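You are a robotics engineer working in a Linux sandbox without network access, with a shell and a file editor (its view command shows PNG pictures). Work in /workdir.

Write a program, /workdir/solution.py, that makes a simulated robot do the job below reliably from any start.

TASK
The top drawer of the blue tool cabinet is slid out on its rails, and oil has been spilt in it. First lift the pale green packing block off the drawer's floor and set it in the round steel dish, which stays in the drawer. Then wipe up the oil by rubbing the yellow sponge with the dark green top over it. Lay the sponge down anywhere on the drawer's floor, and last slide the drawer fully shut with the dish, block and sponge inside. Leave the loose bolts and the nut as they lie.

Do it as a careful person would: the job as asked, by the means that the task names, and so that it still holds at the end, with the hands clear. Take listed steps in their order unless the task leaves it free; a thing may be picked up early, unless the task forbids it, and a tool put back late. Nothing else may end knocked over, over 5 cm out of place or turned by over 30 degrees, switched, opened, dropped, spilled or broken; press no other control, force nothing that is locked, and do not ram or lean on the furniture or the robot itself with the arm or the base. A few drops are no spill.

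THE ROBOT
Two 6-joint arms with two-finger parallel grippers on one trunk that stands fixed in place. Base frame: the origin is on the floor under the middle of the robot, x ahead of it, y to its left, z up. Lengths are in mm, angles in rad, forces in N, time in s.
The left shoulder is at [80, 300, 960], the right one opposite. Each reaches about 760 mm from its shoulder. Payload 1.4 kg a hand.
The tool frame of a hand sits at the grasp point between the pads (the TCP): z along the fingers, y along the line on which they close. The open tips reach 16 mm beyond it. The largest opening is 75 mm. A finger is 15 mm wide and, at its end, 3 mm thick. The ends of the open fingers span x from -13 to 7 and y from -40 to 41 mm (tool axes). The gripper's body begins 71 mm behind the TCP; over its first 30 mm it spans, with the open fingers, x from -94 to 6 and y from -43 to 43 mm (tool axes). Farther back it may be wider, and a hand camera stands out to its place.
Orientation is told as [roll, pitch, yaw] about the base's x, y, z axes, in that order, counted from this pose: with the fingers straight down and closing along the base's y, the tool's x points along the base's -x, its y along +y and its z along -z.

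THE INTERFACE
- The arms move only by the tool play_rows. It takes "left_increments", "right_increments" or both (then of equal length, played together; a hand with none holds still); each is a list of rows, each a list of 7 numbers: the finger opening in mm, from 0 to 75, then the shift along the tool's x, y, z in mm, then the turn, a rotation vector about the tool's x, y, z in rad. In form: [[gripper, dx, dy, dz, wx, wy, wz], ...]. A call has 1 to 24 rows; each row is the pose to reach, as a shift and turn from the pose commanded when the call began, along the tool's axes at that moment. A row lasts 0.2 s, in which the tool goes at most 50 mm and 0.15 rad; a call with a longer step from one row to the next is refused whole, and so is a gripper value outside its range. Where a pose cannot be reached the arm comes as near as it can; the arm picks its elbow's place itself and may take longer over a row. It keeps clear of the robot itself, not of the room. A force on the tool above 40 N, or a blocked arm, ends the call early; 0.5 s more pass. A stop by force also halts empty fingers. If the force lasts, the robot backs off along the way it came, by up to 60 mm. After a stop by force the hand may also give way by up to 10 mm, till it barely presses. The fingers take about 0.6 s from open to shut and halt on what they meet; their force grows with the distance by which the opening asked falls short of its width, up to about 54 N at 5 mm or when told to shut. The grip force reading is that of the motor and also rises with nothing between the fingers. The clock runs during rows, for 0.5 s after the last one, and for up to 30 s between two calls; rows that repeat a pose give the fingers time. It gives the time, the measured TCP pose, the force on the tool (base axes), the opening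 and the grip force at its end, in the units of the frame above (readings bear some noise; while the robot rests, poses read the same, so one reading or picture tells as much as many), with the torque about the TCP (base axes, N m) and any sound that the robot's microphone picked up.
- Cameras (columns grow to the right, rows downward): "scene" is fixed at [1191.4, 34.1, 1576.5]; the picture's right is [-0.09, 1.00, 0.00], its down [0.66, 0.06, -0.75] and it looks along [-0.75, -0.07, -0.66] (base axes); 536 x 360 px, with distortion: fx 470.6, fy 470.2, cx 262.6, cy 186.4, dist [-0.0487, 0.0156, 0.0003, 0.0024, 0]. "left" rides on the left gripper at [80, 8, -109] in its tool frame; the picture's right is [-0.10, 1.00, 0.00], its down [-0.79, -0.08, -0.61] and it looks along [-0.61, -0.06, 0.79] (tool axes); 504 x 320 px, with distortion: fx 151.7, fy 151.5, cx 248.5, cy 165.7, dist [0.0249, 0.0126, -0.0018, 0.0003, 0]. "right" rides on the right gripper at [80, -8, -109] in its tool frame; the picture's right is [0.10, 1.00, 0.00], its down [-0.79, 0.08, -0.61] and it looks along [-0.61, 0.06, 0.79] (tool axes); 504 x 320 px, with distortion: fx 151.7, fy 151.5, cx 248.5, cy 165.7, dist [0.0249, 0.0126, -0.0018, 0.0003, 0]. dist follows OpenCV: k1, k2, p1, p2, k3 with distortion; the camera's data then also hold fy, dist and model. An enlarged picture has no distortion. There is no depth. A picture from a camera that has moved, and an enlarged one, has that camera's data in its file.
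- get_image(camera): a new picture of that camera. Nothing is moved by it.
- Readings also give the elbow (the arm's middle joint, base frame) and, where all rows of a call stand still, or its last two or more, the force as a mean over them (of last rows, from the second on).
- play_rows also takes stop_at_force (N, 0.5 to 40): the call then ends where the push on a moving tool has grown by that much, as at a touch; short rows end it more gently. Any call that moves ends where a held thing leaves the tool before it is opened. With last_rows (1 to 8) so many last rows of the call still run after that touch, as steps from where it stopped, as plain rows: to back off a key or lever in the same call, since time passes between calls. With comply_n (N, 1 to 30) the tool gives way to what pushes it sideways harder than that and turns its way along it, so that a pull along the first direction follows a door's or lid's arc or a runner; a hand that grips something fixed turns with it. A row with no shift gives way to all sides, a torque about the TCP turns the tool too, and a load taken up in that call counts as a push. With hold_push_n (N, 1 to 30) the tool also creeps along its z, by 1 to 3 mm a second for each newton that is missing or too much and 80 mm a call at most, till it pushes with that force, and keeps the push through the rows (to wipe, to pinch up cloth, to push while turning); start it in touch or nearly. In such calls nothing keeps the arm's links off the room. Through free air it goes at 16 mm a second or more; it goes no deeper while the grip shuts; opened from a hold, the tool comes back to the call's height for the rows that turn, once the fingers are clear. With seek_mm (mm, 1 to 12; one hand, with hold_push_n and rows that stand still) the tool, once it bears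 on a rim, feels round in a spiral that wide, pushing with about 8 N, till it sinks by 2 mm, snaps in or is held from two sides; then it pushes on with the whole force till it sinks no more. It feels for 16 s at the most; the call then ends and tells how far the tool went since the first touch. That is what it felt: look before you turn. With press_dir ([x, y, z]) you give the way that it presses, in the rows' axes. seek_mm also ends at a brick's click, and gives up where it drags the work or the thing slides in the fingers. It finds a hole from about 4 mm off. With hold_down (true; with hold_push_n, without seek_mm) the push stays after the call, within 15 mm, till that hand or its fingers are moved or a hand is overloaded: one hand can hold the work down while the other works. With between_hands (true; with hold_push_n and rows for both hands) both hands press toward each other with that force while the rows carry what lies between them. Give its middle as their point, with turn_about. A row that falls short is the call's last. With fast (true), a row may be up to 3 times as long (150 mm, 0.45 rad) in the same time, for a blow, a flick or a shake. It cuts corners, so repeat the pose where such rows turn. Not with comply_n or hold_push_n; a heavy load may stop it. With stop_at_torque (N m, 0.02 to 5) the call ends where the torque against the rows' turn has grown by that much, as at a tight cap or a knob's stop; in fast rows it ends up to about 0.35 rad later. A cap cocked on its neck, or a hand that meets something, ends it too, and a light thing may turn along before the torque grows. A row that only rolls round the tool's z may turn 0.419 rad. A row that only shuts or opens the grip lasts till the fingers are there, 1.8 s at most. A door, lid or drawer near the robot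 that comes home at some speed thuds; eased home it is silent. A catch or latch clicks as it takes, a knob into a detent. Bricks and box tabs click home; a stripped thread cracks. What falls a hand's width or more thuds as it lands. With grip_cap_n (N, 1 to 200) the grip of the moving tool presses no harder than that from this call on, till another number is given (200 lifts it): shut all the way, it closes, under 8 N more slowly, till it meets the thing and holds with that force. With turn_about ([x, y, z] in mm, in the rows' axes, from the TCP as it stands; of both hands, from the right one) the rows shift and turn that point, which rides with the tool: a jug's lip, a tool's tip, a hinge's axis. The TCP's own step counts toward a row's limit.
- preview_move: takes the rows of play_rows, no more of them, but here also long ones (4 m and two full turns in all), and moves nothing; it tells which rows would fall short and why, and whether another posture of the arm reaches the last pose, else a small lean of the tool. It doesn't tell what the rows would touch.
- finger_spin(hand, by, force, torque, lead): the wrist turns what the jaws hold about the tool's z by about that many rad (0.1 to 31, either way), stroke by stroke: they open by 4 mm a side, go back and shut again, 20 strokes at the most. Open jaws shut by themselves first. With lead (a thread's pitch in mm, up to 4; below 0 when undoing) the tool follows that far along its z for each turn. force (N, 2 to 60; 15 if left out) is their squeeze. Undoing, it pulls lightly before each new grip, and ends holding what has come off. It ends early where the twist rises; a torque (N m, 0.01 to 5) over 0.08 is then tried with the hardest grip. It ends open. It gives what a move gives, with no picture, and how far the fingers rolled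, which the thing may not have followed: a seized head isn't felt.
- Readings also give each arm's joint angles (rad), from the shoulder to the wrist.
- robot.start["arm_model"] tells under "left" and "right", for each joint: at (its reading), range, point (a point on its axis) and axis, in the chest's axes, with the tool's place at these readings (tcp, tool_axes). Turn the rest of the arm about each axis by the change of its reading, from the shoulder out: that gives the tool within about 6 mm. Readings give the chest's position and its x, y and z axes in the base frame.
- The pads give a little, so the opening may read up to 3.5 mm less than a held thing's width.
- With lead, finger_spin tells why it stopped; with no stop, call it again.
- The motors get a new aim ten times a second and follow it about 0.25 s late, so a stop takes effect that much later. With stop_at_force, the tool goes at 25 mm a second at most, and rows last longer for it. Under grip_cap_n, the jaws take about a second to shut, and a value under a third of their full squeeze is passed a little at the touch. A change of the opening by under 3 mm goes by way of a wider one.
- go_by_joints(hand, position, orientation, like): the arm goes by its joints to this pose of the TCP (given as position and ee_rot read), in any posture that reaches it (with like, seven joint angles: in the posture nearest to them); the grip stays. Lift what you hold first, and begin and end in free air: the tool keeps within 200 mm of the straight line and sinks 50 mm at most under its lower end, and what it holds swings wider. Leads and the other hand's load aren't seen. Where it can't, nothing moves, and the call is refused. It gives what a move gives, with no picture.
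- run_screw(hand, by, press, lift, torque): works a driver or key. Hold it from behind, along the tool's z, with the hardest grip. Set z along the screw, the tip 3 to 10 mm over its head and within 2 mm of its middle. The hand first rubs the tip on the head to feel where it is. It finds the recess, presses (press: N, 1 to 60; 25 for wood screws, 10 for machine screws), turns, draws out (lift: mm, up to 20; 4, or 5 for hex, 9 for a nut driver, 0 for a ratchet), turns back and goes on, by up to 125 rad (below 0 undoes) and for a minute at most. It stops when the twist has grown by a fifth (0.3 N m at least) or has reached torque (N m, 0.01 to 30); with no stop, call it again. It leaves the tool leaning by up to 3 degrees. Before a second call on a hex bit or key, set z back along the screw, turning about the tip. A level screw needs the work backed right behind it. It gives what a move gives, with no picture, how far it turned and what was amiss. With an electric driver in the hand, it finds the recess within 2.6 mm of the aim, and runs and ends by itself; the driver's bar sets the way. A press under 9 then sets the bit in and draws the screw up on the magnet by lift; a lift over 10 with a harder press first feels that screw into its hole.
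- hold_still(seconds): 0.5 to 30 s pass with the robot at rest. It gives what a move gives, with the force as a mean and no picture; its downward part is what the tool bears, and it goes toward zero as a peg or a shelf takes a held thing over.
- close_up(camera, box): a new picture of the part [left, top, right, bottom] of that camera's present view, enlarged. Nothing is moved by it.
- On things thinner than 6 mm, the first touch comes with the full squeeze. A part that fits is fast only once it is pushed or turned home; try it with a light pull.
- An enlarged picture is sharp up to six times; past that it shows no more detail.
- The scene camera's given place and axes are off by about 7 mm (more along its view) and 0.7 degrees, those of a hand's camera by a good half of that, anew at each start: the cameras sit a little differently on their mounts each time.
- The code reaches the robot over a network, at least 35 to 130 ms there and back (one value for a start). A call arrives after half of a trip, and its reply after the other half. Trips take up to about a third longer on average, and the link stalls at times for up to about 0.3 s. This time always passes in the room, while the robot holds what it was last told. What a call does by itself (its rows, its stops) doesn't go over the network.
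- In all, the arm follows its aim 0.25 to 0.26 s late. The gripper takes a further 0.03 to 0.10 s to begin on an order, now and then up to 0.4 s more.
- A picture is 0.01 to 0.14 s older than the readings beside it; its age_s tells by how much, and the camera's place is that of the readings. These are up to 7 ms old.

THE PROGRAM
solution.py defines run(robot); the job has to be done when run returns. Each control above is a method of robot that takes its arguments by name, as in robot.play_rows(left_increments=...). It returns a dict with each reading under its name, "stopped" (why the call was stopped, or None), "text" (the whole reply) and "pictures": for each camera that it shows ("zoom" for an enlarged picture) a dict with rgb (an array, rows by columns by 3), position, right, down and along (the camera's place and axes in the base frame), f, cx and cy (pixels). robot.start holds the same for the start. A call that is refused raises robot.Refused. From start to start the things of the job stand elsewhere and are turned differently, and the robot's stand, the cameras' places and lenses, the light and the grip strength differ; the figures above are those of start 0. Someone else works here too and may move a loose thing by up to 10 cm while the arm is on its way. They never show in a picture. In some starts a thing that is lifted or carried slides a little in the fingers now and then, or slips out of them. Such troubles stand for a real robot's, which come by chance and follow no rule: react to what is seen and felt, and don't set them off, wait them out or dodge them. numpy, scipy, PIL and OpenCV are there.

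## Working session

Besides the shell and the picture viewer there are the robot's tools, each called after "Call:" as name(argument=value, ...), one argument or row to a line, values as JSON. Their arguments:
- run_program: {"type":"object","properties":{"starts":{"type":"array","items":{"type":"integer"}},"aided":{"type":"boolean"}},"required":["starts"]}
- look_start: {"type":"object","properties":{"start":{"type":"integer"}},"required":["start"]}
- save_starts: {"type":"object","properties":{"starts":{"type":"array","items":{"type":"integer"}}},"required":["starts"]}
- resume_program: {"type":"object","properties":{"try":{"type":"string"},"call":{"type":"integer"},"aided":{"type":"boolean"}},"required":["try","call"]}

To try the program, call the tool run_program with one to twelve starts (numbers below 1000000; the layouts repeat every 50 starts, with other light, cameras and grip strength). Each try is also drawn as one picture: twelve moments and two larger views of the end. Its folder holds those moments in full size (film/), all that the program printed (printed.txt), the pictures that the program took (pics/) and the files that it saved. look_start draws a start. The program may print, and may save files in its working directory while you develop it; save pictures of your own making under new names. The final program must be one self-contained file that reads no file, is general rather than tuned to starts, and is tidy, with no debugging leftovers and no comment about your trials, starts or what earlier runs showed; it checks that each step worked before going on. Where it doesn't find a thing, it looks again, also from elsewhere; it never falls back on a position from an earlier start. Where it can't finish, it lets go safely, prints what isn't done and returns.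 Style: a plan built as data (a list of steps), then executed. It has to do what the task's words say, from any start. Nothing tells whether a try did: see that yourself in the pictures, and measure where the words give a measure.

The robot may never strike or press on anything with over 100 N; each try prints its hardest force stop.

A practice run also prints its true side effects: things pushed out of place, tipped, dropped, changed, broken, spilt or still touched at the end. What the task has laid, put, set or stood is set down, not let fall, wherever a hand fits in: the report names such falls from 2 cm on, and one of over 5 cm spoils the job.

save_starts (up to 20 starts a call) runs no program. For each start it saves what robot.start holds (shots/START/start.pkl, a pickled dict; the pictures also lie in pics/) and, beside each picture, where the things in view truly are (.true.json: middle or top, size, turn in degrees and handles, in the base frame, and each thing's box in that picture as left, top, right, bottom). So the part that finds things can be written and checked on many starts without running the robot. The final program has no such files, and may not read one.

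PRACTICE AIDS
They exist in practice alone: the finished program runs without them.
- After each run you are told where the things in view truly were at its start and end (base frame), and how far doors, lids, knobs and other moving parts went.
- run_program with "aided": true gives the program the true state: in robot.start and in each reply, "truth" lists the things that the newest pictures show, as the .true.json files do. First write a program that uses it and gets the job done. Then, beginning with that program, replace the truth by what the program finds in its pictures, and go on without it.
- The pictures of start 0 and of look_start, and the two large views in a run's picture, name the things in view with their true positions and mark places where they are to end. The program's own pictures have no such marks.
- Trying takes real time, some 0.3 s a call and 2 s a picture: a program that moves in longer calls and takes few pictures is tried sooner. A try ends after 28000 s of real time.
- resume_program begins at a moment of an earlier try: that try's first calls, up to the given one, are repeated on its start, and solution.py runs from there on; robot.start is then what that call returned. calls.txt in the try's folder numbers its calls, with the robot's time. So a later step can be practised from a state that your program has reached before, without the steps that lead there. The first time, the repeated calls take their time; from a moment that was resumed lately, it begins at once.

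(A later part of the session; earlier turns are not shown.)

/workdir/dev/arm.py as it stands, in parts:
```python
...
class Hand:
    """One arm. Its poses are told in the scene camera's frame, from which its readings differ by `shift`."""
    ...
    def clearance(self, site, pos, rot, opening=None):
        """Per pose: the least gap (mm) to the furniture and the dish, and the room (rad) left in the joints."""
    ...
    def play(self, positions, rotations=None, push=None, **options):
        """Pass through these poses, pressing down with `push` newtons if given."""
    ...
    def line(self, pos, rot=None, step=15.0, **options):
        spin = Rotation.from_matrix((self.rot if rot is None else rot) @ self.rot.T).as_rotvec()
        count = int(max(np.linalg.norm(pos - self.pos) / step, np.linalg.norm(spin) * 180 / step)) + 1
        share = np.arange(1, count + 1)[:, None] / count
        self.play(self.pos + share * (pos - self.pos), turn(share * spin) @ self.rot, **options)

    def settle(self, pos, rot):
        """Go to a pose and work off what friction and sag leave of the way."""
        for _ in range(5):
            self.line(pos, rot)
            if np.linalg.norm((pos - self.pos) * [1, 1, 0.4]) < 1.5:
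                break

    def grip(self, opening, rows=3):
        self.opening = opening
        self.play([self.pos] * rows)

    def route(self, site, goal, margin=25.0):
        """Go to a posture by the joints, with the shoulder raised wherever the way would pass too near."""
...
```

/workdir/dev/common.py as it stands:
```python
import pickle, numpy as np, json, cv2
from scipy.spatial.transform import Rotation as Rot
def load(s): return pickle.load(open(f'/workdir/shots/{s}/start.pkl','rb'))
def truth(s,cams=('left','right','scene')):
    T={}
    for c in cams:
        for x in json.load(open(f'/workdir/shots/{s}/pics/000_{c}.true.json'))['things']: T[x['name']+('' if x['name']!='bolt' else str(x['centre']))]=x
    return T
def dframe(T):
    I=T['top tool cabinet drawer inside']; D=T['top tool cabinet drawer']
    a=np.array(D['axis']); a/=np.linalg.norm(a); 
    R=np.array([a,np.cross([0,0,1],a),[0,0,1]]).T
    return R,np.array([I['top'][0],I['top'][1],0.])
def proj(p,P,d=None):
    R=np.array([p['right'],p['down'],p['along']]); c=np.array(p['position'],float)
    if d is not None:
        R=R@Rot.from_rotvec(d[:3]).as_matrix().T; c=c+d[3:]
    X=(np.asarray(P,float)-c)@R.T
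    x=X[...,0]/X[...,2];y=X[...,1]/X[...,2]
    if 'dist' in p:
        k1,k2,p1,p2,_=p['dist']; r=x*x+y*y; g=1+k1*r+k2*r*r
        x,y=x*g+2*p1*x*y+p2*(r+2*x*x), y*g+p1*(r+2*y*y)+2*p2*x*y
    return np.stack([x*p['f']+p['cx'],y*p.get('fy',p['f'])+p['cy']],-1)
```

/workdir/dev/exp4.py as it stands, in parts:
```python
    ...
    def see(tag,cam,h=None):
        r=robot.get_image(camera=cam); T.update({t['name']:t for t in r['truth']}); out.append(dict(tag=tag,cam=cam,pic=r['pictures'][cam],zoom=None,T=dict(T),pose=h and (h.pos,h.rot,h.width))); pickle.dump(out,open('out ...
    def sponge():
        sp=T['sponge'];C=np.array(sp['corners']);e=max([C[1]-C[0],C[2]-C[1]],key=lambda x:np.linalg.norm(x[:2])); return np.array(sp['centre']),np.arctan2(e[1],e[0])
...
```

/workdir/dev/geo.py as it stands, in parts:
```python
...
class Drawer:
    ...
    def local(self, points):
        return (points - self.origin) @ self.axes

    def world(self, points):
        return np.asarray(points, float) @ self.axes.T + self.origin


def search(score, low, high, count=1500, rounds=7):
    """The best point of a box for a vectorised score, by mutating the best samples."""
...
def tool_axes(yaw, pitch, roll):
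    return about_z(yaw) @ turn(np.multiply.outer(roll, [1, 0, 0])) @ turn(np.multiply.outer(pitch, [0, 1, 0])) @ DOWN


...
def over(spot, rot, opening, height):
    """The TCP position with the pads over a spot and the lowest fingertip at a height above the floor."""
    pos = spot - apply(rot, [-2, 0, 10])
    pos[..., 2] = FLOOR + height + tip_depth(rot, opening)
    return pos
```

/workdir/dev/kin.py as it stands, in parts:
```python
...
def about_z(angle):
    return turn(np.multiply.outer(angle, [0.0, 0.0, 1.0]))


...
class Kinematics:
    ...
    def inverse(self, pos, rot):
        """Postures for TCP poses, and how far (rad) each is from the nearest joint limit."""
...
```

View /workdir/dev/v.png

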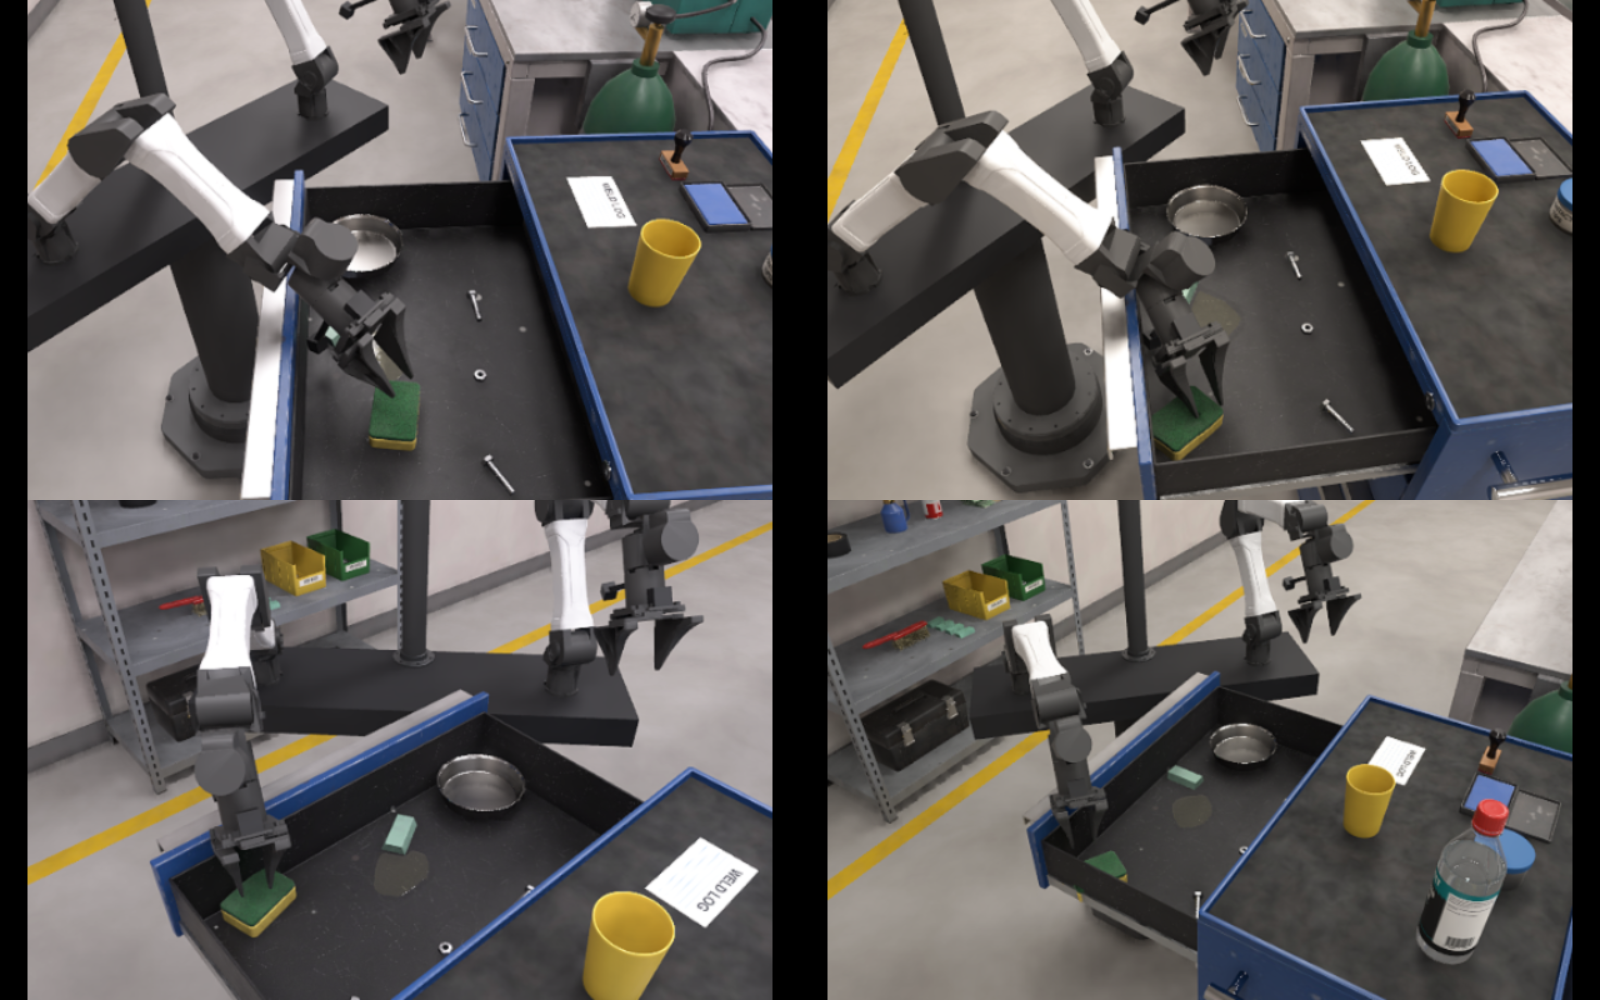

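```bash
cd /workdir/dev; cat > lib.py <<'E'
from common import *
import time,sys,types,os
rad=np.radians;deg=np.degrees
SRC=''.join(open(f'/workdir/dev/{n}.py').read() for n in os.environ.get('MODS','kin geo see arm').split())
exec(SRC)
def setup(s):
    S=load(s);T=truth(s);R,o=dframe(T); dr=Drawer(o[0],o[1],np.arctan2(R[1,0],R[0,0]))
    site=types.SimpleNamespace(drawer=dr,dish=np.array(T['steel parts dish']['centre'])*[1,1,0]+[0,0,795])
    H={k:Hand(types.SimpleNamespace(start=S),k) for k in('left','right')}
    sp=T['sponge'];C=np.array(sp['corners']);e=max([C[1]-C[0],C[2]-C[1]],key=lambda x:np.linalg.norm(x[:2]))
    fl=lambda c:np.array([c[0],c[1],795.])
    return site,H,(fl(T['packing block']['centre']),rad(T['packing block']['yaw'])),(fl(sp['centre']),np.arctan2(e[1],e[0]))
E
cat > f2.py <<'E'
from lib import *
import matplotlib; matplotlib.use('Agg'); import matplotlib.pyplot as plt
G={}
for s in range(50):
    site,H,b,sp=setup(s); G.setdefault((*site.drawer.origin[:2].astype(int).tolist(),int(round(deg(site.drawer.heading)))),[]).append(s)
print(G); print(deg(H['left'].kin.limits).round())
fig,ax=plt.subplots(2,4,figsize=(20,11))
for a,(k,ss) in zip(ax.flat,G.items()):
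    site,H,_,_=setup(ss[0]); site.dish=None; dr=site.drawer
    for u in range(-20,171,30):
      for v in range(-30,271,30):
        c=dr.world([u,v,795]); Y,P,Rr,Sl=np.meshgrid(rad(np.arange(0,360,15)),rad(np.arange(-60,61,7.5)),rad([-8,0,8]),[-15,0,15],indexing='ij')
        r=tool_axes(Y+dr.heading,P,Rr); p=over(c+Sl[...,None]*about_z(Y+dr.heading)[...,0],r,75,6)
        for (n,h),col,L in zip(H.items(),'br',(14,9)):
            if np.linalg.norm((c-h.kin.base)[:2])>760: continue
            g,m=h.clearance(site,p,r,75); ok=((g>5)&(m>0)).any((1,2,3)); ok=ok[:12]|ok[12:]
            for y in rad(np.arange(0,180,15))[ok]: a.plot([v-L*np.sin(y),v+L*np.sin(y)],[u-L*np.cos(y),u+L*np.cos(y)],col,lw=.8)
    for s in ss:
        _,_,_,(c,y)=setup(s); u,v,_=dr.local(c); y-=dr.heading; a.plot([v-45*np.sin(y),v+45*np.sin(y)],[u-45*np.cos(y),u+45*np.cos(y)],'g',lw=2,alpha=.6); a.text(v,u,s,fontsize=14)
    a.set_title(f"{k} L{dr.local(H['left'].kin.base)[:2].round()} R{dr.local(H['right'].kin.base)[:2].round()}"); a.set_xlim(-50,300); a.set_ylim(201,-50); a.set_aspect(1)
plt.tight_layout(); plt.savefig('v.png',dpi=90)
E
time python3 f2.py
```

```text
Traceback (most recent call last):
  File "/workdir/dev/f2.py", line 2, in <module>
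    import matplotlib; matplotlib.use('Agg'); import matplotlib.pyplot as plt
    ^^^^^^^^^^^^^^^^^
ModuleNotFoundError: No module named 'matplotlib'

real	0m0.993s
user	0m0.879s
sys	0m0.158s
```

```bash
cd /workdir/dev; cat > f2.py <<'E'
from lib import *
G={}
for s in range(50):
    site,H,b,sp=setup(s); G.setdefault((*site.drawer.origin[:2].astype(int).tolist(),int(round(deg(site.drawer.heading)))),[]).append(s)
print(G); print(deg(H['left'].kin.limits).round()); ims=[]
for k,ss in G.items():
    site,H,_,_=setup(ss[0]); site.dish=None; dr=site.drawer; im=np.full((380,500,3),255,np.uint8)
    px=lambda u,v:(int((v+50)*1.42*16),int((u+60)*1.42*16))
    for u in range(-20,171,30):
      for v in range(-30,271,30):
        c=dr.world([u,v,795]); Y,P,Rr,Sl=np.meshgrid(rad(np.arange(0,360,15)),rad(np.arange(-60,61,7.5)),rad([-8,0,8]),[-15,0,15],indexing='ij')
        r=tool_axes(Y+dr.heading,P,Rr); p=over(c+Sl[...,None]*about_z(Y+dr.heading)[...,0],r,75,6)
        for (n,h),col,L in zip(H.items(),((255,0,0),(0,0,255)),(14,9)):
            if np.linalg.norm((c-h.kin.base)[:2])>760: continue
            g,m=h.clearance(site,p,r,75); ok=((g>5)&(m>0)).any((1,2,3)); ok=ok[:12]|ok[12:]
            for y in rad(np.arange(0,180,15))[ok]: cv2.line(im,px(u-L*np.cos(y),v-L*np.sin(y)),px(u+L*np.cos(y),v+L*np.sin(y)),col,1,cv2.LINE_AA,4)
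    for s in ss:
        _,_,_,(c,y)=setup(s); u,v,_=dr.local(c); y-=dr.heading; L=45; cv2.line(im,px(u-L*np.cos(y),v-L*np.sin(y)),px(u+L*np.cos(y),v+L*np.sin(y)),(0,170,0),2,cv2.LINE_AA,4); cv2.putText(im,str(s),tuple(np.array(px(u,v))//16),0,.6,(0,0,0),2)
    cv2.putText(im,f"{k} L{dr.local(H['left'].kin.base)[:2].round()} R{dr.local(H['right'].kin.base)[:2].round()}",(5,15),0,.5,(0,0,0),1); cv2.rectangle(im,(0,0),(497,370),(0,0,0)); ims.append(im)
cv2.imwrite('v.png',np.vstack([np.hstack(ims[:4]),np.hstack(ims[4:])]))
E
time python3 f2.py
```

```text
{(577, -3, -135): [0, 3, 5, 6, 14, 15, 16, 21, 22, 23, 24, 25, 33, 36, 38, 39, 40, 41, 46, 49], (577, 68, -135): [1, 7, 8, 9, 13, 17, 18, 19, 20, 30, 31, 32, 37, 42, 43, 44, 45, 47, 48], (563, -11, 135): [2, 27], (648, -3, -135): [4], (606, 90, 180): [10, 12, 28, 29], (612, 33, -135): [11], (563, -82, 135): [26, 34], (634, -153, 135): [35]}
[[-173.  148.]
 [ -88.  118.]
 [  14.  175.]
 [ -88.   88.]
 [ -88.   88.]
 [-118.  118.]]
real	0m27.236s
user	0m21.267s
sys	0m6.029s
```

View /workdir/dev/v.png

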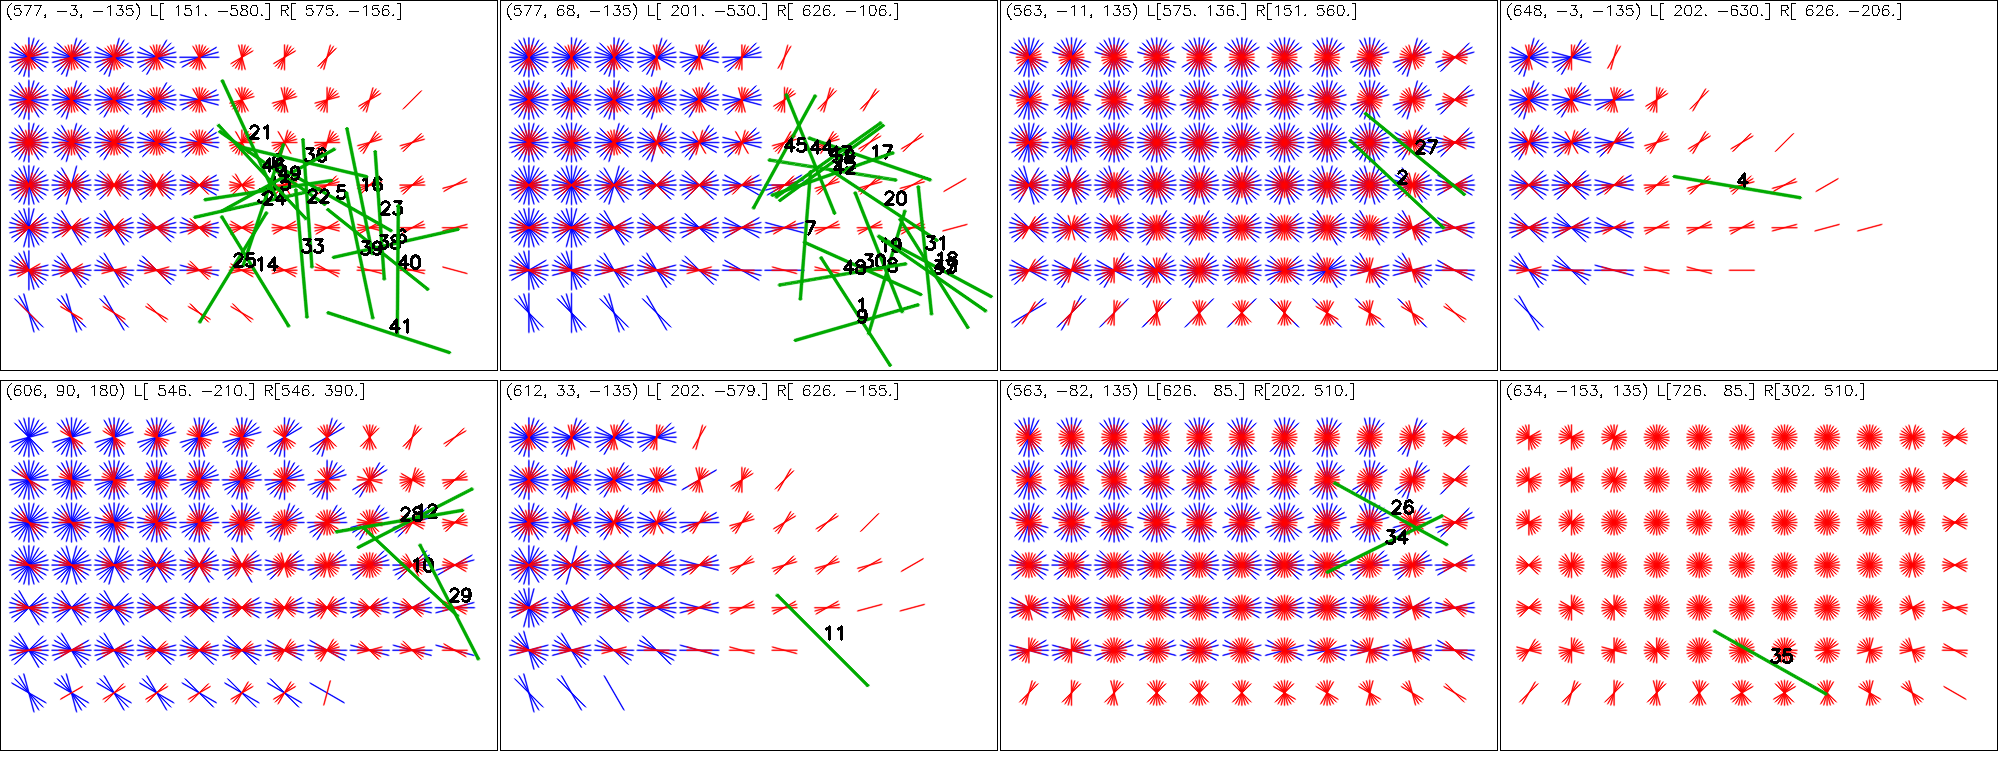

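```bash
cd /workdir/dev; cat > f3.py <<'E'
from lib import *
for s in range(50):
    site,H,b,(c,yaw)=setup(s); dr=site.drawer
    if abs(deg(dr.heading)+135)>1: continue
    h=H['right']; A=about_z(yaw)
    def f(x):
        r=tool_axes(x[:,0],x[:,1],x[:,2]); q=c+np.c_[x[:,3:5],0*x[:,0]]@A.T; p=over(q,r,0,20); g,m=h.clearance(site,p,r,0); m=np.minimum(m,h.kin.inverse(p+[0,0,25],r)[1])
        return np.minimum(g,25)+np.minimum(m,0)*300-(deg(np.arccos(-r[:,2,2]))/25)**2
    x,v=search(f,[-np.pi,-1,-1,-28,-15],[np.pi,1,1,28,15],600); r=tool_axes(*x[:3])
    print(s,round(v),round(deg(np.arccos(-r[2,2]))),x[3:].round(),deg(h.kin.inverse(over(c,r,0,20),r)[0][3:]).round(),end=' | ')
E
python3 f3.py
```

```text
0 25 11 [  7. -15.] [  77.   -0. -112.] | 1 23 32 [-28.  15.] [ 47. -29. -93.] | 3 25 4 [20.  9.] [  84.   -0. -116.] | 4 24 23 [-25.   4.] [  53.   -0. -118.] | 5 25 12 [-12. -13.] [  75.   -1. -115.] | 6 25 12 [28. -2.] [  76.   -6. -118.] | 7 25 12 [ 0. -3.] [  66.   -5. -116.] | 8 24 20 [-28. -14.] [  46.   -8. -115.] | 9 10 36 [  1. -15.] [ 57. -35. -76.] | 11 25 17 [-28.  -4.] [  56.   -1. -114.] | 13 24 21 [  4. -10.] [  61.   -4. -113.] | 14 25 0 [-18. -11.] [  76.    0. -116.] | 15 25 6 [28.  9.] [  82.    1. -116.] | 16 25 15 [26.  0.] [  72.    0. -113.] | 17 24 25 [  7. -13.] [  60.    2. -113.] | 18 24 24 [-27.  11.] [  47.  -12. -114.] | 19 25 17 [-14.  -6.] [  57.   -3. -114.] | 20 24 22 [ 5. -2.] [  54.   -3. -114.] | 21 25 11 [ 26. -14.] [  76.   -1. -109.] | 22 25 7 [ 28. -13.] [  81.   -1. -112.] | 23 25 14 [ 16. -12.] [  73.   -2. -113.] | 24 25 2 [ 26. -11.] [  86.    0. -116.] | 25 25 0 [  0. -10.] [  74.   -0. -109.] | 30 25 15 [-27.  14.] [  56.    1. -117.] | 31 24 24 [-28. -14.] [  44.   -5. -115.] | 32 24 18 [28. 13.] [  69.   -1. -112.] | 33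 25 5 [  1. -15.] [  78.   -1. -111.] | 36 25 15 [-27.  -7.] [ 73.  -1. 112.] | 37 24 26 [-21.   6.] [  51.  -19. -116.] | 38 24 18 [ 5. -8.] [  69.  -14. -114.] | 39 25 13 [-10.   1.] [  59.   -1. -113.] | 40 24 18 [-22.   4.] [  50.   -7. -115.] | 41 20 35 [-27.  14.] [ 58. -34. -88.] | 42 25 16 [28. 13.] [  71.    1. -117.] | 43 24 24 [-25.  -4.] [  51.  -15. -117.] | 44 24 20 [28.  1.] [  66.   -3. -111.] | 45 25 16 [28.  8.] [  70.    0. -113.] | 46 25 10 [ 11. -13.] [  78.    1. -112.] | 47 24 18 [26. 12.] [  69.   -3. -114.] | 48 24 19 [  5. -11.] [  62.  -17. -112.] | 49 25 7 [26. 12.] [  81.   -1. -115.] | 
```

```bash
cd /workdir/dev; python3 - <<'E'
s=open('exp4.py').read()
a=s.index("    W=36")
s=s[:a]+'''    W=0; h=H['right']
    c,yaw=sponge(); c[2]=795; A=about_z(yaw); goal=dr.world([80,60,795])
    def parts(x):
        r=tool_axes(x[:,0],x[:,1],x[:,2]); q=c+np.c_[x[:,3:5],0*x[:,0]]@A.T; return q,r,over(q,r,0,20),over(goal,r,0,20)
    def f(x):
        q,r,p,p2=parts(x); g,m=h.clearance(site,np.array([p,p2]),np.array([r,r]),0); m=np.minimum(m.min(0),h.kin.inverse(p+[0,0,30],r)[1])
        return np.minimum(g.min(0),20)+np.minimum(m-.05,0)*300-(deg(np.arccos(-r[:,2,2]))/25)**2-.1*np.linalg.norm(q-goal,axis=1)
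    x,v=search(f,[-np.pi,-1,-1,-25,-12],[np.pi,1,1,25,12],800); q,r,p,p2=[y[0] for y in parts(x[None])]; h.opening=0
    g=h.clearance(site,p,r)[0]; print(round(g),deg(x[:3]).round(),x[3:].round(),'sponge',dr.local(c).round(),round(deg(yaw-dr.heading)%180))
    if g<5: return
    h.route(site,h.kin.inverse(p+[0,0,35],r)[0]); see('hover',h.side,h); c2,_=sponge(); p=p+(c2-c)*[1,1,0]; print('mover',(c2-c).round()); c=c2
    if h.clearance(site,p,r)[0]<5: return
    h.settle(p+[0,0,22],r)
    h.play([h.pos]*10,push=4); see('pressed',h.side,h); print(' pressed',(h.pos-p).round(1),h.force,(sponge()[0]-c).round(),T['sponge'].get('top_z'))
    for k in(.3,.6,1):
        g=p+k*(p2-p); g[2]=h.pos[2]; p0=h.pos; h.line(g,r,step=5,push=4); see('drag',h.side,h); c1,y1=sponge()
        print(' hand',((h.pos-p)@dr.axes).round(),'sponge',((c1-c)@dr.axes).round(),round(deg(y1-dr.heading)%180),h.force,T['top tool cabinet drawer']['now'])
    h.line(h.pos+[0,0,45]); see('up',h.side,h)
'''
open('exp5.py','w').write(s)
E
cat kin.py geo.py arm.py exp5.py > ../solution.py
```

```text
(no output)
```

Call:
run_program(
  starts=[33,7,1,18],
  aided=true,
)

```text
start 33: the program ran to its end; ended at 25 s after 21 calls; force stops 0; side effects: sponge was laid on the spill, not wiped over it; picture: runs/010_start33/film.png
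truly, at the start (base frame, mm): packing block middle [429.0, -52.0, 803.0], turned -45.0 degrees; steel parts dish middle [339.0, 71.0, 816.0], turned 169.0 degrees; sponge middle [608.0, -201.0, 811.0]; top tool cabinet drawer inside top [577.0, -3.0, 795.0], turned -45.0 degrees; top tool cabinet drawer middle [506.0, -74.0, 838.0], slid to 375.0 (shut 0.0, open 375.0); bolt middle [568.0, 115.0, 803.0], turned -41.0 degrees; index card middle [658.0, 304.0, 961.0], turned -45.0 degrees; rubber stamp middle [707.0, 467.0, 997.0], turned -45.0 degrees
truly, at the end (base frame, mm): packing block middle [429.0, -52.0, 803.0], turned -45.0 degrees; steel parts dish middle [339.0, 72.0, 816.0], turned 169.0 degrees; sponge middle [603.0, -200.0, 811.0]; top tool cabinet drawer inside top [577.0, -3.0, 795.0], turned -45.0 degrees; top tool cabinet drawer middle [506.0, -74.0, 838.0], slid to 374.8 (shut 0.0, open 375.0); nut middle [656.0, 7.0, 799.0], turned -25.0 degrees; bolt middle [773.0, -112.0, 803.0], turned -16.0 degrees; bolt middle [568.0, 115.0, 803.0], turned -41.0 degrees; second tool cabinet drawer middle [771.0, 191.0, 687.0], slid to 0.0 (shut 0.0, open 375.0); index card middle [658.0, 304.0, 961.0], turned -45.0 degrees; plastic cup middle [806.0, 170.0, 1010.0], turned -45.0 degrees
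truly, parts that move: top tool cabinet drawer slides from 0 (shut) to 375 (open) mm: 375 at the start, 374.8 to 375 on the way, 374.8 at the end; second tool cabinet drawer slides from 0 (shut) to 375 (open) mm: 0 at the start, 0 to 0 on the way, 0 at the end
27 [-49. -13.  14.] [-25. -12.] sponge [118. 162. 795.] 5
mover [ 0.  0. 16.]
 pressed [ 0.7 -0.1  1.5] [6.8 1.5 4.3] [1. 1. 1.] 830.0
 hand [ -9. -15.  -2.] sponge [ -8. -11.  10.] 177 [7.  0.7 5.2] 375.0
 hand [ -8. -58. -14.] sponge [ -2. -28.  14.] 177 [-1.4 -0.6  2.4] 375.0
 hand [ -8. -71. -21.] sponge [ 3. -4.  0.] 176 [ 9.2 -0.1  4.9] 374.9

start 7: the program ran to its end; ended at 28 s after 20 calls; force stops 0; side effects: sponge was laid on the spill, not wiped over it; picture: runs/010_start7/film.png
truly, at the start (base frame, mm): packing block middle [429.0, 18.0, 803.0], turned -45.0 degrees; steel parts dish middle [420.0, 214.0, 816.0], turned -139.0 degrees; sponge middle [619.0, -123.0, 811.0]; top tool cabinet drawer inside top [577.0, 68.0, 795.0], turned -45.0 degrees; top tool cabinet drawer middle [506.0, -3.0, 838.0], slid to 375.0 (shut 0.0, open 375.0); bolt middle [568.0, 185.0, 803.0], turned -41.0 degrees; nut middle [656.0, 78.0, 799.0], turned -25.0 degrees; index card middle [658.0, 375.0, 961.0], turned -45.0 degrees; second tool cabinet drawer middle [771.0, 262.0, 687.0], slid to 0.0 (shut 0.0, open 375.0); plastic cup middle [806.0, 240.0, 1010.0], turned -45.0 degrees
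truly, at the end (base frame, mm): packing block middle [429.0, 18.0, 803.0], turned -45.0 degrees; steel parts dish middle [420.0, 214.0, 816.0], turned -139.0 degrees; sponge middle [603.0, -92.0, 827.0]; top tool cabinet drawer inside top [577.0, 68.0, 795.0], turned -45.0 degrees; top tool cabinet drawer middle [506.0, -3.0, 838.0], slid to 374.9 (shut 0.0, open 375.0); nut middle [656.0, 78.0, 799.0], turned -25.0 degrees; bolt middle [773.0, -41.0, 803.0], turned -16.0 degrees; bolt middle [568.0, 185.0, 803.0], turned -41.0 degrees; second tool cabinet drawer middle [771.0, 262.0, 687.0], slid to 0.0 (shut 0.0, open 375.0); index card middle [658.0, 375.0, 961.0], turned -45.0 degrees; plastic cup middle [806.0, 240.0, 1010.0], turned -45.0 degrees
truly, parts that move: top tool cabinet drawer slides from 0 (shut) to 375 (open) mm: 375 at the start, 374.9 to 375 on the way, 374.9 at the end; second tool cabinet drawer slides from 0 (shut) to 375 (open) mm: 0 at the start, 0 to 0 on the way, 0 at the end
27 [136.   9. -10.] [  4. -10.] sponge [105. 165. 795.] 175
mover [ 0.  0. 16.]
 pressed [2.9 2.  5.7] [-0.2 -0.2  0.5] [1. 0. 0.] 827.0
 hand [ -9. -13.   1.] sponge [-3. -6.  5.] 172 [4.9 0.2 3.5] 375.0
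 hand [-15. -67. -22.] sponge [-11. -33.  16.] 0 [-1.8 -0.9  1.1] 375.0
 hand [-24. -80. -22.] sponge [-11. -33.  16.] 0 [-5.5 -7.5  5. ] 374.9

start 1: the program ran to its end; ended at 27 s after 18 calls; force stops 0; side effects: sponge was laid on the spill, not wiped over it; shim block was dragged, not carried; picture: runs/010_start1/film.png
truly, at the start (base frame, mm): packing block middle [444.0, 24.0, 803.0], turned 109.0 degrees; steel parts dish middle [377.0, 185.0, 816.0], turned -98.0 degrees; sponge middle [606.0, -186.0, 811.0]; top tool cabinet drawer inside top [577.0, 68.0, 795.0], turned -45.0 degrees; top tool cabinet drawer middle [506.0, -3.0, 838.0], slid to 375.0 (shut 0.0, open 375.0); bolt middle [568.0, 185.0, 803.0], turned -41.0 degrees; nut middle [656.0, 78.0, 799.0], turned -25.0 degrees; index card middle [658.0, 375.0, 961.0], turned -45.0 degrees; second tool cabinet drawer middle [771.0, 262.0, 687.0], slid to 0.0 (shut 0.0, open 375.0); plastic cup middle [806.0, 240.0, 1010.0], turned -45.0 degrees
truly, at the end (base frame, mm): packing block middle [426.0, 76.0, 803.0], turned 114.0 degrees; steel parts dish middle [377.0, 185.0, 816.0], turned -98.0 degrees; sponge middle [606.0, -186.0, 811.0]; top tool cabinet drawer inside top [577.0, 68.0, 795.0], turned -45.0 degrees; top tool cabinet drawer middle [506.0, -3.0, 838.0], slid to 374.9 (shut 0.0, open 375.0); nut middle [656.0, 78.0, 799.0], turned -25.0 degrees; bolt middle [568.0, 185.0, 803.0], turned -41.0 degrees; bolt middle [773.0, -41.0, 803.0], turned -16.0 degrees; index card middle [658.0, 375.0, 961.0], turned -45.0 degrees; second tool cabinet drawer middle [771.0, 262.0, 687.0], slid to 0.0 (shut 0.0, open 375.0); plastic cup middle [806.0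, 240.0, 1010.0], turned -45.0 degrees
truly, parts that move: top tool cabinet drawer slides from 0 (shut) to 375 (open) mm: 375 at the start, 374.9 to 375 on the way, 374.9 at the end; second tool cabinet drawer slides from 0 (shut) to 375 (open) mm: 0 at the start, 0 to 0 on the way, 0 at the end; third tool cabinet drawer slides from 0 (shut) to 375 (open) mm: 0 at the start, 0 to 0 on the way, 0 at the end
15 [-42. -51.   1.] [-25.  12.] sponge [159. 200. 795.] 33
mover [ 0.  0. 16.]
 pressed [4.5 0.5 9.9] [1.5 1.5 3.2] [1. 0. 0.] 828.0
 hand [ -7. -20.   5.] sponge [-1. -6.  0.] 38 [-3.9 -6.9  4.2] 375.0
 hand [-32. -95. -17.] sponge [0. 0. 0.] 33 [2.9 1.1 2.7] 374.9
 hand [ -58. -147.  -18.] sponge [0. 0. 0.] 33 [-8.2 -9.3  5.5] 374.9

start 18: the program ran to its end; ended at 32 s after 22 calls; force stops 0; side effects: sponge was laid on the spill, not wiped over it; picture: runs/010_start18/film.png
truly, at the start (base frame, mm): packing block middle [414.0, 16.0, 803.0], turned -136.0 degrees; steel parts dish middle [366.0, 158.0, 816.0], turned -144.0 degrees; sponge middle [668.0, -203.0, 812.0]; top tool cabinet drawer inside top [577.0, 68.0, 795.0], turned -45.0 degrees; top tool cabinet drawer middle [506.0, -3.0, 838.0], slid to 375.0 (shut 0.0, open 375.0); bolt middle [568.0, 185.0, 803.0], turned -41.0 degrees; nut middle [656.0, 78.0, 799.0], turned -25.0 degrees; index card middle [658.0, 375.0, 961.0], turned -45.0 degrees; second tool cabinet drawer middle [771.0, 262.0, 687.0], slid to 0.0 (shut 0.0, open 375.0); plastic cup middle [806.0, 240.0, 1010.0], turned -45.0 degrees
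truly, at the end (base frame, mm): packing block middle [414.0, 16.0, 803.0], turned -136.0 degrees; steel parts dish middle [366.0, 158.0, 816.0], turned -144.0 degrees; sponge middle [668.0, -203.0, 812.0]; top tool cabinet drawer inside top [577.0, 68.0, 795.0], turned -45.0 degrees; top tool cabinet drawer middle [506.0, -3.0, 838.0], slid to 374.9 (shut 0.0, open 375.0); nut middle [656.0, 78.0, 799.0], turned -25.0 degrees; bolt middle [568.0, 185.0, 803.0], turned -41.0 degrees; bolt middle [773.0, -41.0, 803.0], turned -16.0 degrees; index card middle [658.0, 375.0, 961.0], turned -45.0 degrees; second tool cabinet drawer middle [771.0, 262.0, 687.0], slid to 0.0 (shut 0.0, open 375.0); plastic cup middle [806.0, 240.0, 1010.0], turned -45.0 degrees
truly, parts that move: top tool cabinet drawer slides from 0 (shut) to 375 (open) mm: 375 at the start, 374.9 to 375 on the way, 374.9 at the end; second tool cabinet drawer slides from 0 (shut) to 375 (open) mm: 0 at the start, 0 to 0 on the way, 0 at the end
20 [128.  16. -16.] [-25.   2.] sponge [127. 256. 795.] 62
mover [ 0.  0. 17.]
 pressed [5.2 2.1 7.7] [5.4 2.4 4.1] [ 1.  0. -1.] 829.0
 hand [ -6. -19.   6.] sponge [-1. -2. -1.] 61 [ 2.3 -4.6  4. ] 375.0
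 hand [ -22. -114.  -16.] sponge [0. 0. 0.] 62 [ 6.6 -1.4  3.8] 374.9
 hand [ -30. -181.  -17.] sponge [0. 0. 0.] 62 [-2.4 -6.1  4.2] 374.9
```

```bash
cd /workdir/dev; python3 - <<'E'
s=open('exp4.py').read()
a=s.index("    W=36")
s=s[:a]+'''    h=H['right']; home=dr.world([60,170,795]); first=True
    for mis,roll,chord,w in((45,0,44,12),(30,0,48,15),(58,0,42,12),(68,0,36,12),(45,15,44,12),(0,22,0,30),(0,30,0,30)):
        if first: h.route(site,h.kin.inverse(home+[0,0,120],tool_axes(0.,0.,0.))[0]); first=False
        see('look','scene'); c,yaw=sponge()
        if c[2]>815: print('tipped',c); break
        c[2]=795; A=about_z(yaw); best=None
        for sx in(1,-1):
          for sy in(1,-1):
            for fl in(0,np.pi):
                m=rad(mis); mid=np.array([sx*(45-chord*np.sin(m)/2),sy*(30-chord*np.cos(m)/2),0]) if mis else np.zeros(3)
                r=tool_axes(yaw+fl+sx*sy*m,0.,rad(roll)); q=c+A@mid; p=over(q,r,75,3); g,ro=h.clearance(site,p,r,75); v=min(g,30)+min(ro,.6)*100-.2*np.linalg.norm(q-home)
                if best is None or v>best[0]: best=(v,p,r,q,g,ro)
        v,p,r,q,g,ro=best; h.opening=75
        if g<5 or ro<0: print('skip',g,ro); continue
        h.route(site,h.kin.inverse(p+[0,0,50],r)[0]); h.settle(p+[0,0,40],r); see('hover',h.side,h); c2,_=sponge(); d=(c2-c)*[1,1,0]; p=p+d; q=q+d; c=c2
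        h.settle(p+[0,0,40],r); h.line(p+[0,0,6],r,step=6); h.settle(p,r); see('down',h.side,h); c1,y1=sponge(); print(mis,roll,'down',(c1-c).round(),round((deg(y1-yaw)+90)%180-90),(h.pos-p).round())
        for k in np.linspace(60,w,4): h.grip(k,2)
        see(f'shut {mis} {roll}',h.side,h); c1,y1=sponge(); print('   shut',(c1-c).round(),round((deg(y1-yaw)+90)%180-90),h.width,h.squeeze)
        d=(home-c)*[1,1,0]; d=d/np.linalg.norm(d)*45; tw=-.5*np.sign(h.kin.inverse(p,r)[0][5])*-1; M=about_z(tw); p2=c+d+M@(p-c)+[0,0,6]
        try: h.line(p2,M@r,step=6); h.settle(p2,M@r)
        except Setback as e: print(e)
        see('drag',h.side,h); c1,y1=sponge(); print('   drag err',(c1-c-d).round(),round((deg(y1-yaw-tw)+90)%180-90),h.width,h.squeeze)
        h.grip(75); h.line(h.pos+[0,0,55]); see('up',h.side,h); c1,y1=sponge(); print('   rel err',(c1-c-d).round(),round((deg(y1-yaw-tw)+90)%180-90))
'''
open('exp6.py','w').write(s)
E
cat kin.py geo.py arm.py exp6.py > ../solution.py
```

```text
(no output)
```

Call:
run_program(
  starts=[2],
  aided=true,
)

```text
start 2: the program crashed; ended at 20 s after 16 calls; force stops 0; side effects: sponge is still touched; sponge was laid on the spill, not wiped over it; picture: runs/011_start2/film.png
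truly, at the start (base frame, mm): packing block middle [513.0, 137.0, 803.0], turned -135.0 degrees; steel parts dish middle [665.0, 208.0, 816.0], turned -174.0 degrees; sponge middle [352.0, -124.0, 811.0]; top tool cabinet drawer inside top [563.0, -11.0, 795.0], turned -135.0 degrees; top tool cabinet drawer middle [492.0, 60.0, 838.0], slid to 375.0 (shut 0.0, open 375.0); bolt middle [454.0, -207.0, 803.0], turned -106.0 degrees; nut middle [573.0, -90.0, 799.0], turned -115.0 degrees
truly, at the end (base frame, mm): packing block middle [513.0, 137.0, 803.0], turned -135.0 degrees; steel parts dish middle [665.0, 208.0, 816.0], turned -174.0 degrees; sponge middle [350.0, -124.0, 811.0]; top tool cabinet drawer inside top [563.0, -11.0, 795.0], turned -135.0 degrees; top tool cabinet drawer middle [492.0, 60.0, 838.0], slid to 374.9 (shut 0.0, open 375.0); bolt middle [454.0, -207.0, 803.0], turned -106.0 degrees; nut middle [573.0, -90.0, 799.0], turned -115.0 degrees; bolt middle [680.0, -2.0, 803.0], turned -131.0 degrees; plastic cup middle [735.0, -240.0, 1010.0], turned -135.0 degrees
truly, parts that move: top tool cabinet drawer slides from 0 (shut) to 375 (open) mm: 375 at the start, 374.9 to 375 on the way, 374.9 at the end; second tool cabinet drawer slides from 0 (shut) to 375 (open) mm: 0 at the start, 0 to 0 on the way, 0 at the end
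45 0 down [0. 0. 0.] 0 [-0.  0. -2.]
Traceback (most recent call last):
  File "solution.py", line 276, in run
    for k in np.linspace(60,w,4): h.grip(k,2)
                                  ~~~~~~^^^^^
  File "solution.py", line 228, in grip
    self.play([self.pos] * rows)
    ~~~~~~~~~^^^^^^^^^^^^^^^^^^^
  File "solution.py", line 210, in play
    raise Setback(f"the {self.side} arm stopped: {reply['stopped']}")
<run_path>.Setback: the right arm stopped: stopped in row 2 (right hand): the held thing left the tool; the commanded pose is now the measured one
```

```bash
cd /workdir/dev; python3 - <<'E'
s=open('exp6.py').read()
s=s.replace("        for k in np.linspace(60,w,4): h.grip(k,2)\n","""        lost=False
        for k in np.linspace(chord or 55,w,4):
            try: h.grip(k,2)
            except Setback: lost=True
            print('     ',round(k),h.width,h.squeeze,lost,end='')
        print()
""").replace("((45,0,44,12),(30,0,48,15),(58,0,42,12),(68,0,36,12),(45,15,44,12),(0,22,0,30),(0,30,0,30))","((45,0,56,26),(30,0,56,26),(20,0,50,20),(56,0,56,26),(0,22,0,30),(0,30,0,30))").replace("for k in np.linspace(chord or 55","for k in np.linspace(chord-6 if chord else 55")
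open('exp6.py','w').write(s)
E
cat kin.py geo.py arm.py exp6.py > ../solution.py
```

```text
(no output)
```

Call:
run_program(
  starts=[2],
  aided=true,
)

```text
start 2: the program ran to its end; ended at 79 s after 89 calls; force stops 0; side effects: sponge was laid on the spill, not wiped over it; picture: runs/012_start2/film.png
truly, at the start (base frame, mm): packing block middle [513.0, 137.0, 803.0], turned -135.0 degrees; steel parts dish middle [665.0, 208.0, 816.0], turned -174.0 degrees; sponge middle [352.0, -124.0, 811.0]; top tool cabinet drawer inside top [563.0, -11.0, 795.0], turned -135.0 degrees; top tool cabinet drawer middle [492.0, 60.0, 838.0], slid to 375.0 (shut 0.0, open 375.0); bolt middle [454.0, -207.0, 803.0], turned -106.0 degrees; nut middle [573.0, -90.0, 799.0], turned -115.0 degrees
truly, at the end (base frame, mm): packing block middle [513.0, 137.0, 803.0], turned -135.0 degrees; steel parts dish middle [665.0, 208.0, 816.0], turned -174.0 degrees; sponge middle [327.0, -117.0, 827.0]; top tool cabinet drawer inside top [563.0, -11.0, 795.0], turned -135.0 degrees; top tool cabinet drawer middle [492.0, 60.0, 838.0], slid to 375.0 (shut 0.0, open 375.0); bolt middle [454.0, -207.0, 803.0], turned -106.0 degrees; nut middle [573.0, -90.0, 799.0], turned -115.0 degrees; bolt middle [680.0, -2.0, 803.0], turned -131.0 degrees; plastic cup middle [735.0, -240.0, 1010.0], turned -135.0 degrees
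truly, parts that move: top tool cabinet drawer slides from 0 (shut) to 375 (open) mm: 375 at the start, 375 to 375 on the way, 375 at the end; second tool cabinet drawer slides from 0 (shut) to 375 (open) mm: 0 at the start, 0 to 0 on the way, 0 at the end
45 0 down [-1. -2.  4.] -4 [-0.  1. -3.]
      50 53.0 3.0 True      42 45.6 3.8 True      34 33.1 5.3 True      26 27.7 11.5 True
   shut [-14.   7.   5.] 3 27.7 11.5
the right arm stopped: stopped in row 4 (right hand): the held thing left the tool; the commanded pose is now the measured one
   drag err [-46. -18.   6.] -24 27.3 4.8
   rel err [-49. -13.   0.] -14
30 0 down [0. 0. 0.] 0 [-1. -1. -1.]
      50 50.3 3.8 False      42 45.2 4.7 True      34 34.3 7.3 True      26 27.7 6.6 True
   shut [-4.  1.  0.] 10 27.7 6.6
the right arm stopped: stopped in row 2 (right hand): the held thing left the tool; the commanded pose is now the measured one
   drag err [-45. -15.   0.] -17 30.0 5.7
   rel err [-49. -14.   0.] -6
20 0 down [0. 0. 0.] 0 [-0.  0.  1.]
      44 44.5 3.8 False      36 39.8 3.3 True      28 31.2 2.4 True      20 24.2 3.8 True
   shut [-3. -4.  0.] 18 24.2 3.8
the right arm stopped: stopped in row 2 (right hand): the held thing left the tool; the commanded pose is now the measured one
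   drag err [-45. -16.   0.] -10 23.4 4.2
   rel err [-47. -17.   0.] -11
56 0 down [ 7. -8. 16.] -8 [-2.  1. -0.]
      50 49.5 0.7 False      42 44.9 0.4 False      34 37.1 2.9 True      26 29.2 5.0 True
   shut [-1. -3. 16.] -19 29.2 5.0
the right arm stopped: stopped in row 2 (right hand): the held thing left the tool; the commanded pose is now the measured one
   drag err [-43. -18.  16.] -47 26.1 9.8
   rel err [-43. -18.  16.] -44
tipped [ 327. -117.  827.]
```

```bash
cd /workdir/dev; python3 - <<'E'
from common import *
o=pickle.load(open('../runs/012_start2/out.pkl','rb')); ims=[]
for i,e in enumerate(o):
    if e['tag'].split()[0] in('down','shut','drag'):
        im=cv2.resize(e['pic']['rgb'][90:250,130:370,::-1],None,fx=1.6,fy=1.6,interpolation=cv2.INTER_CUBIC); cv2.putText(im,e['tag'],(4,16),0,.55,(0,0,255),2); ims.append(im)
cv2.imwrite('v.png',np.hstack([np.vstack(ims[i:i+3]) for i in range(0,len(ims),3)]))
E
```

```text
(no output)
```

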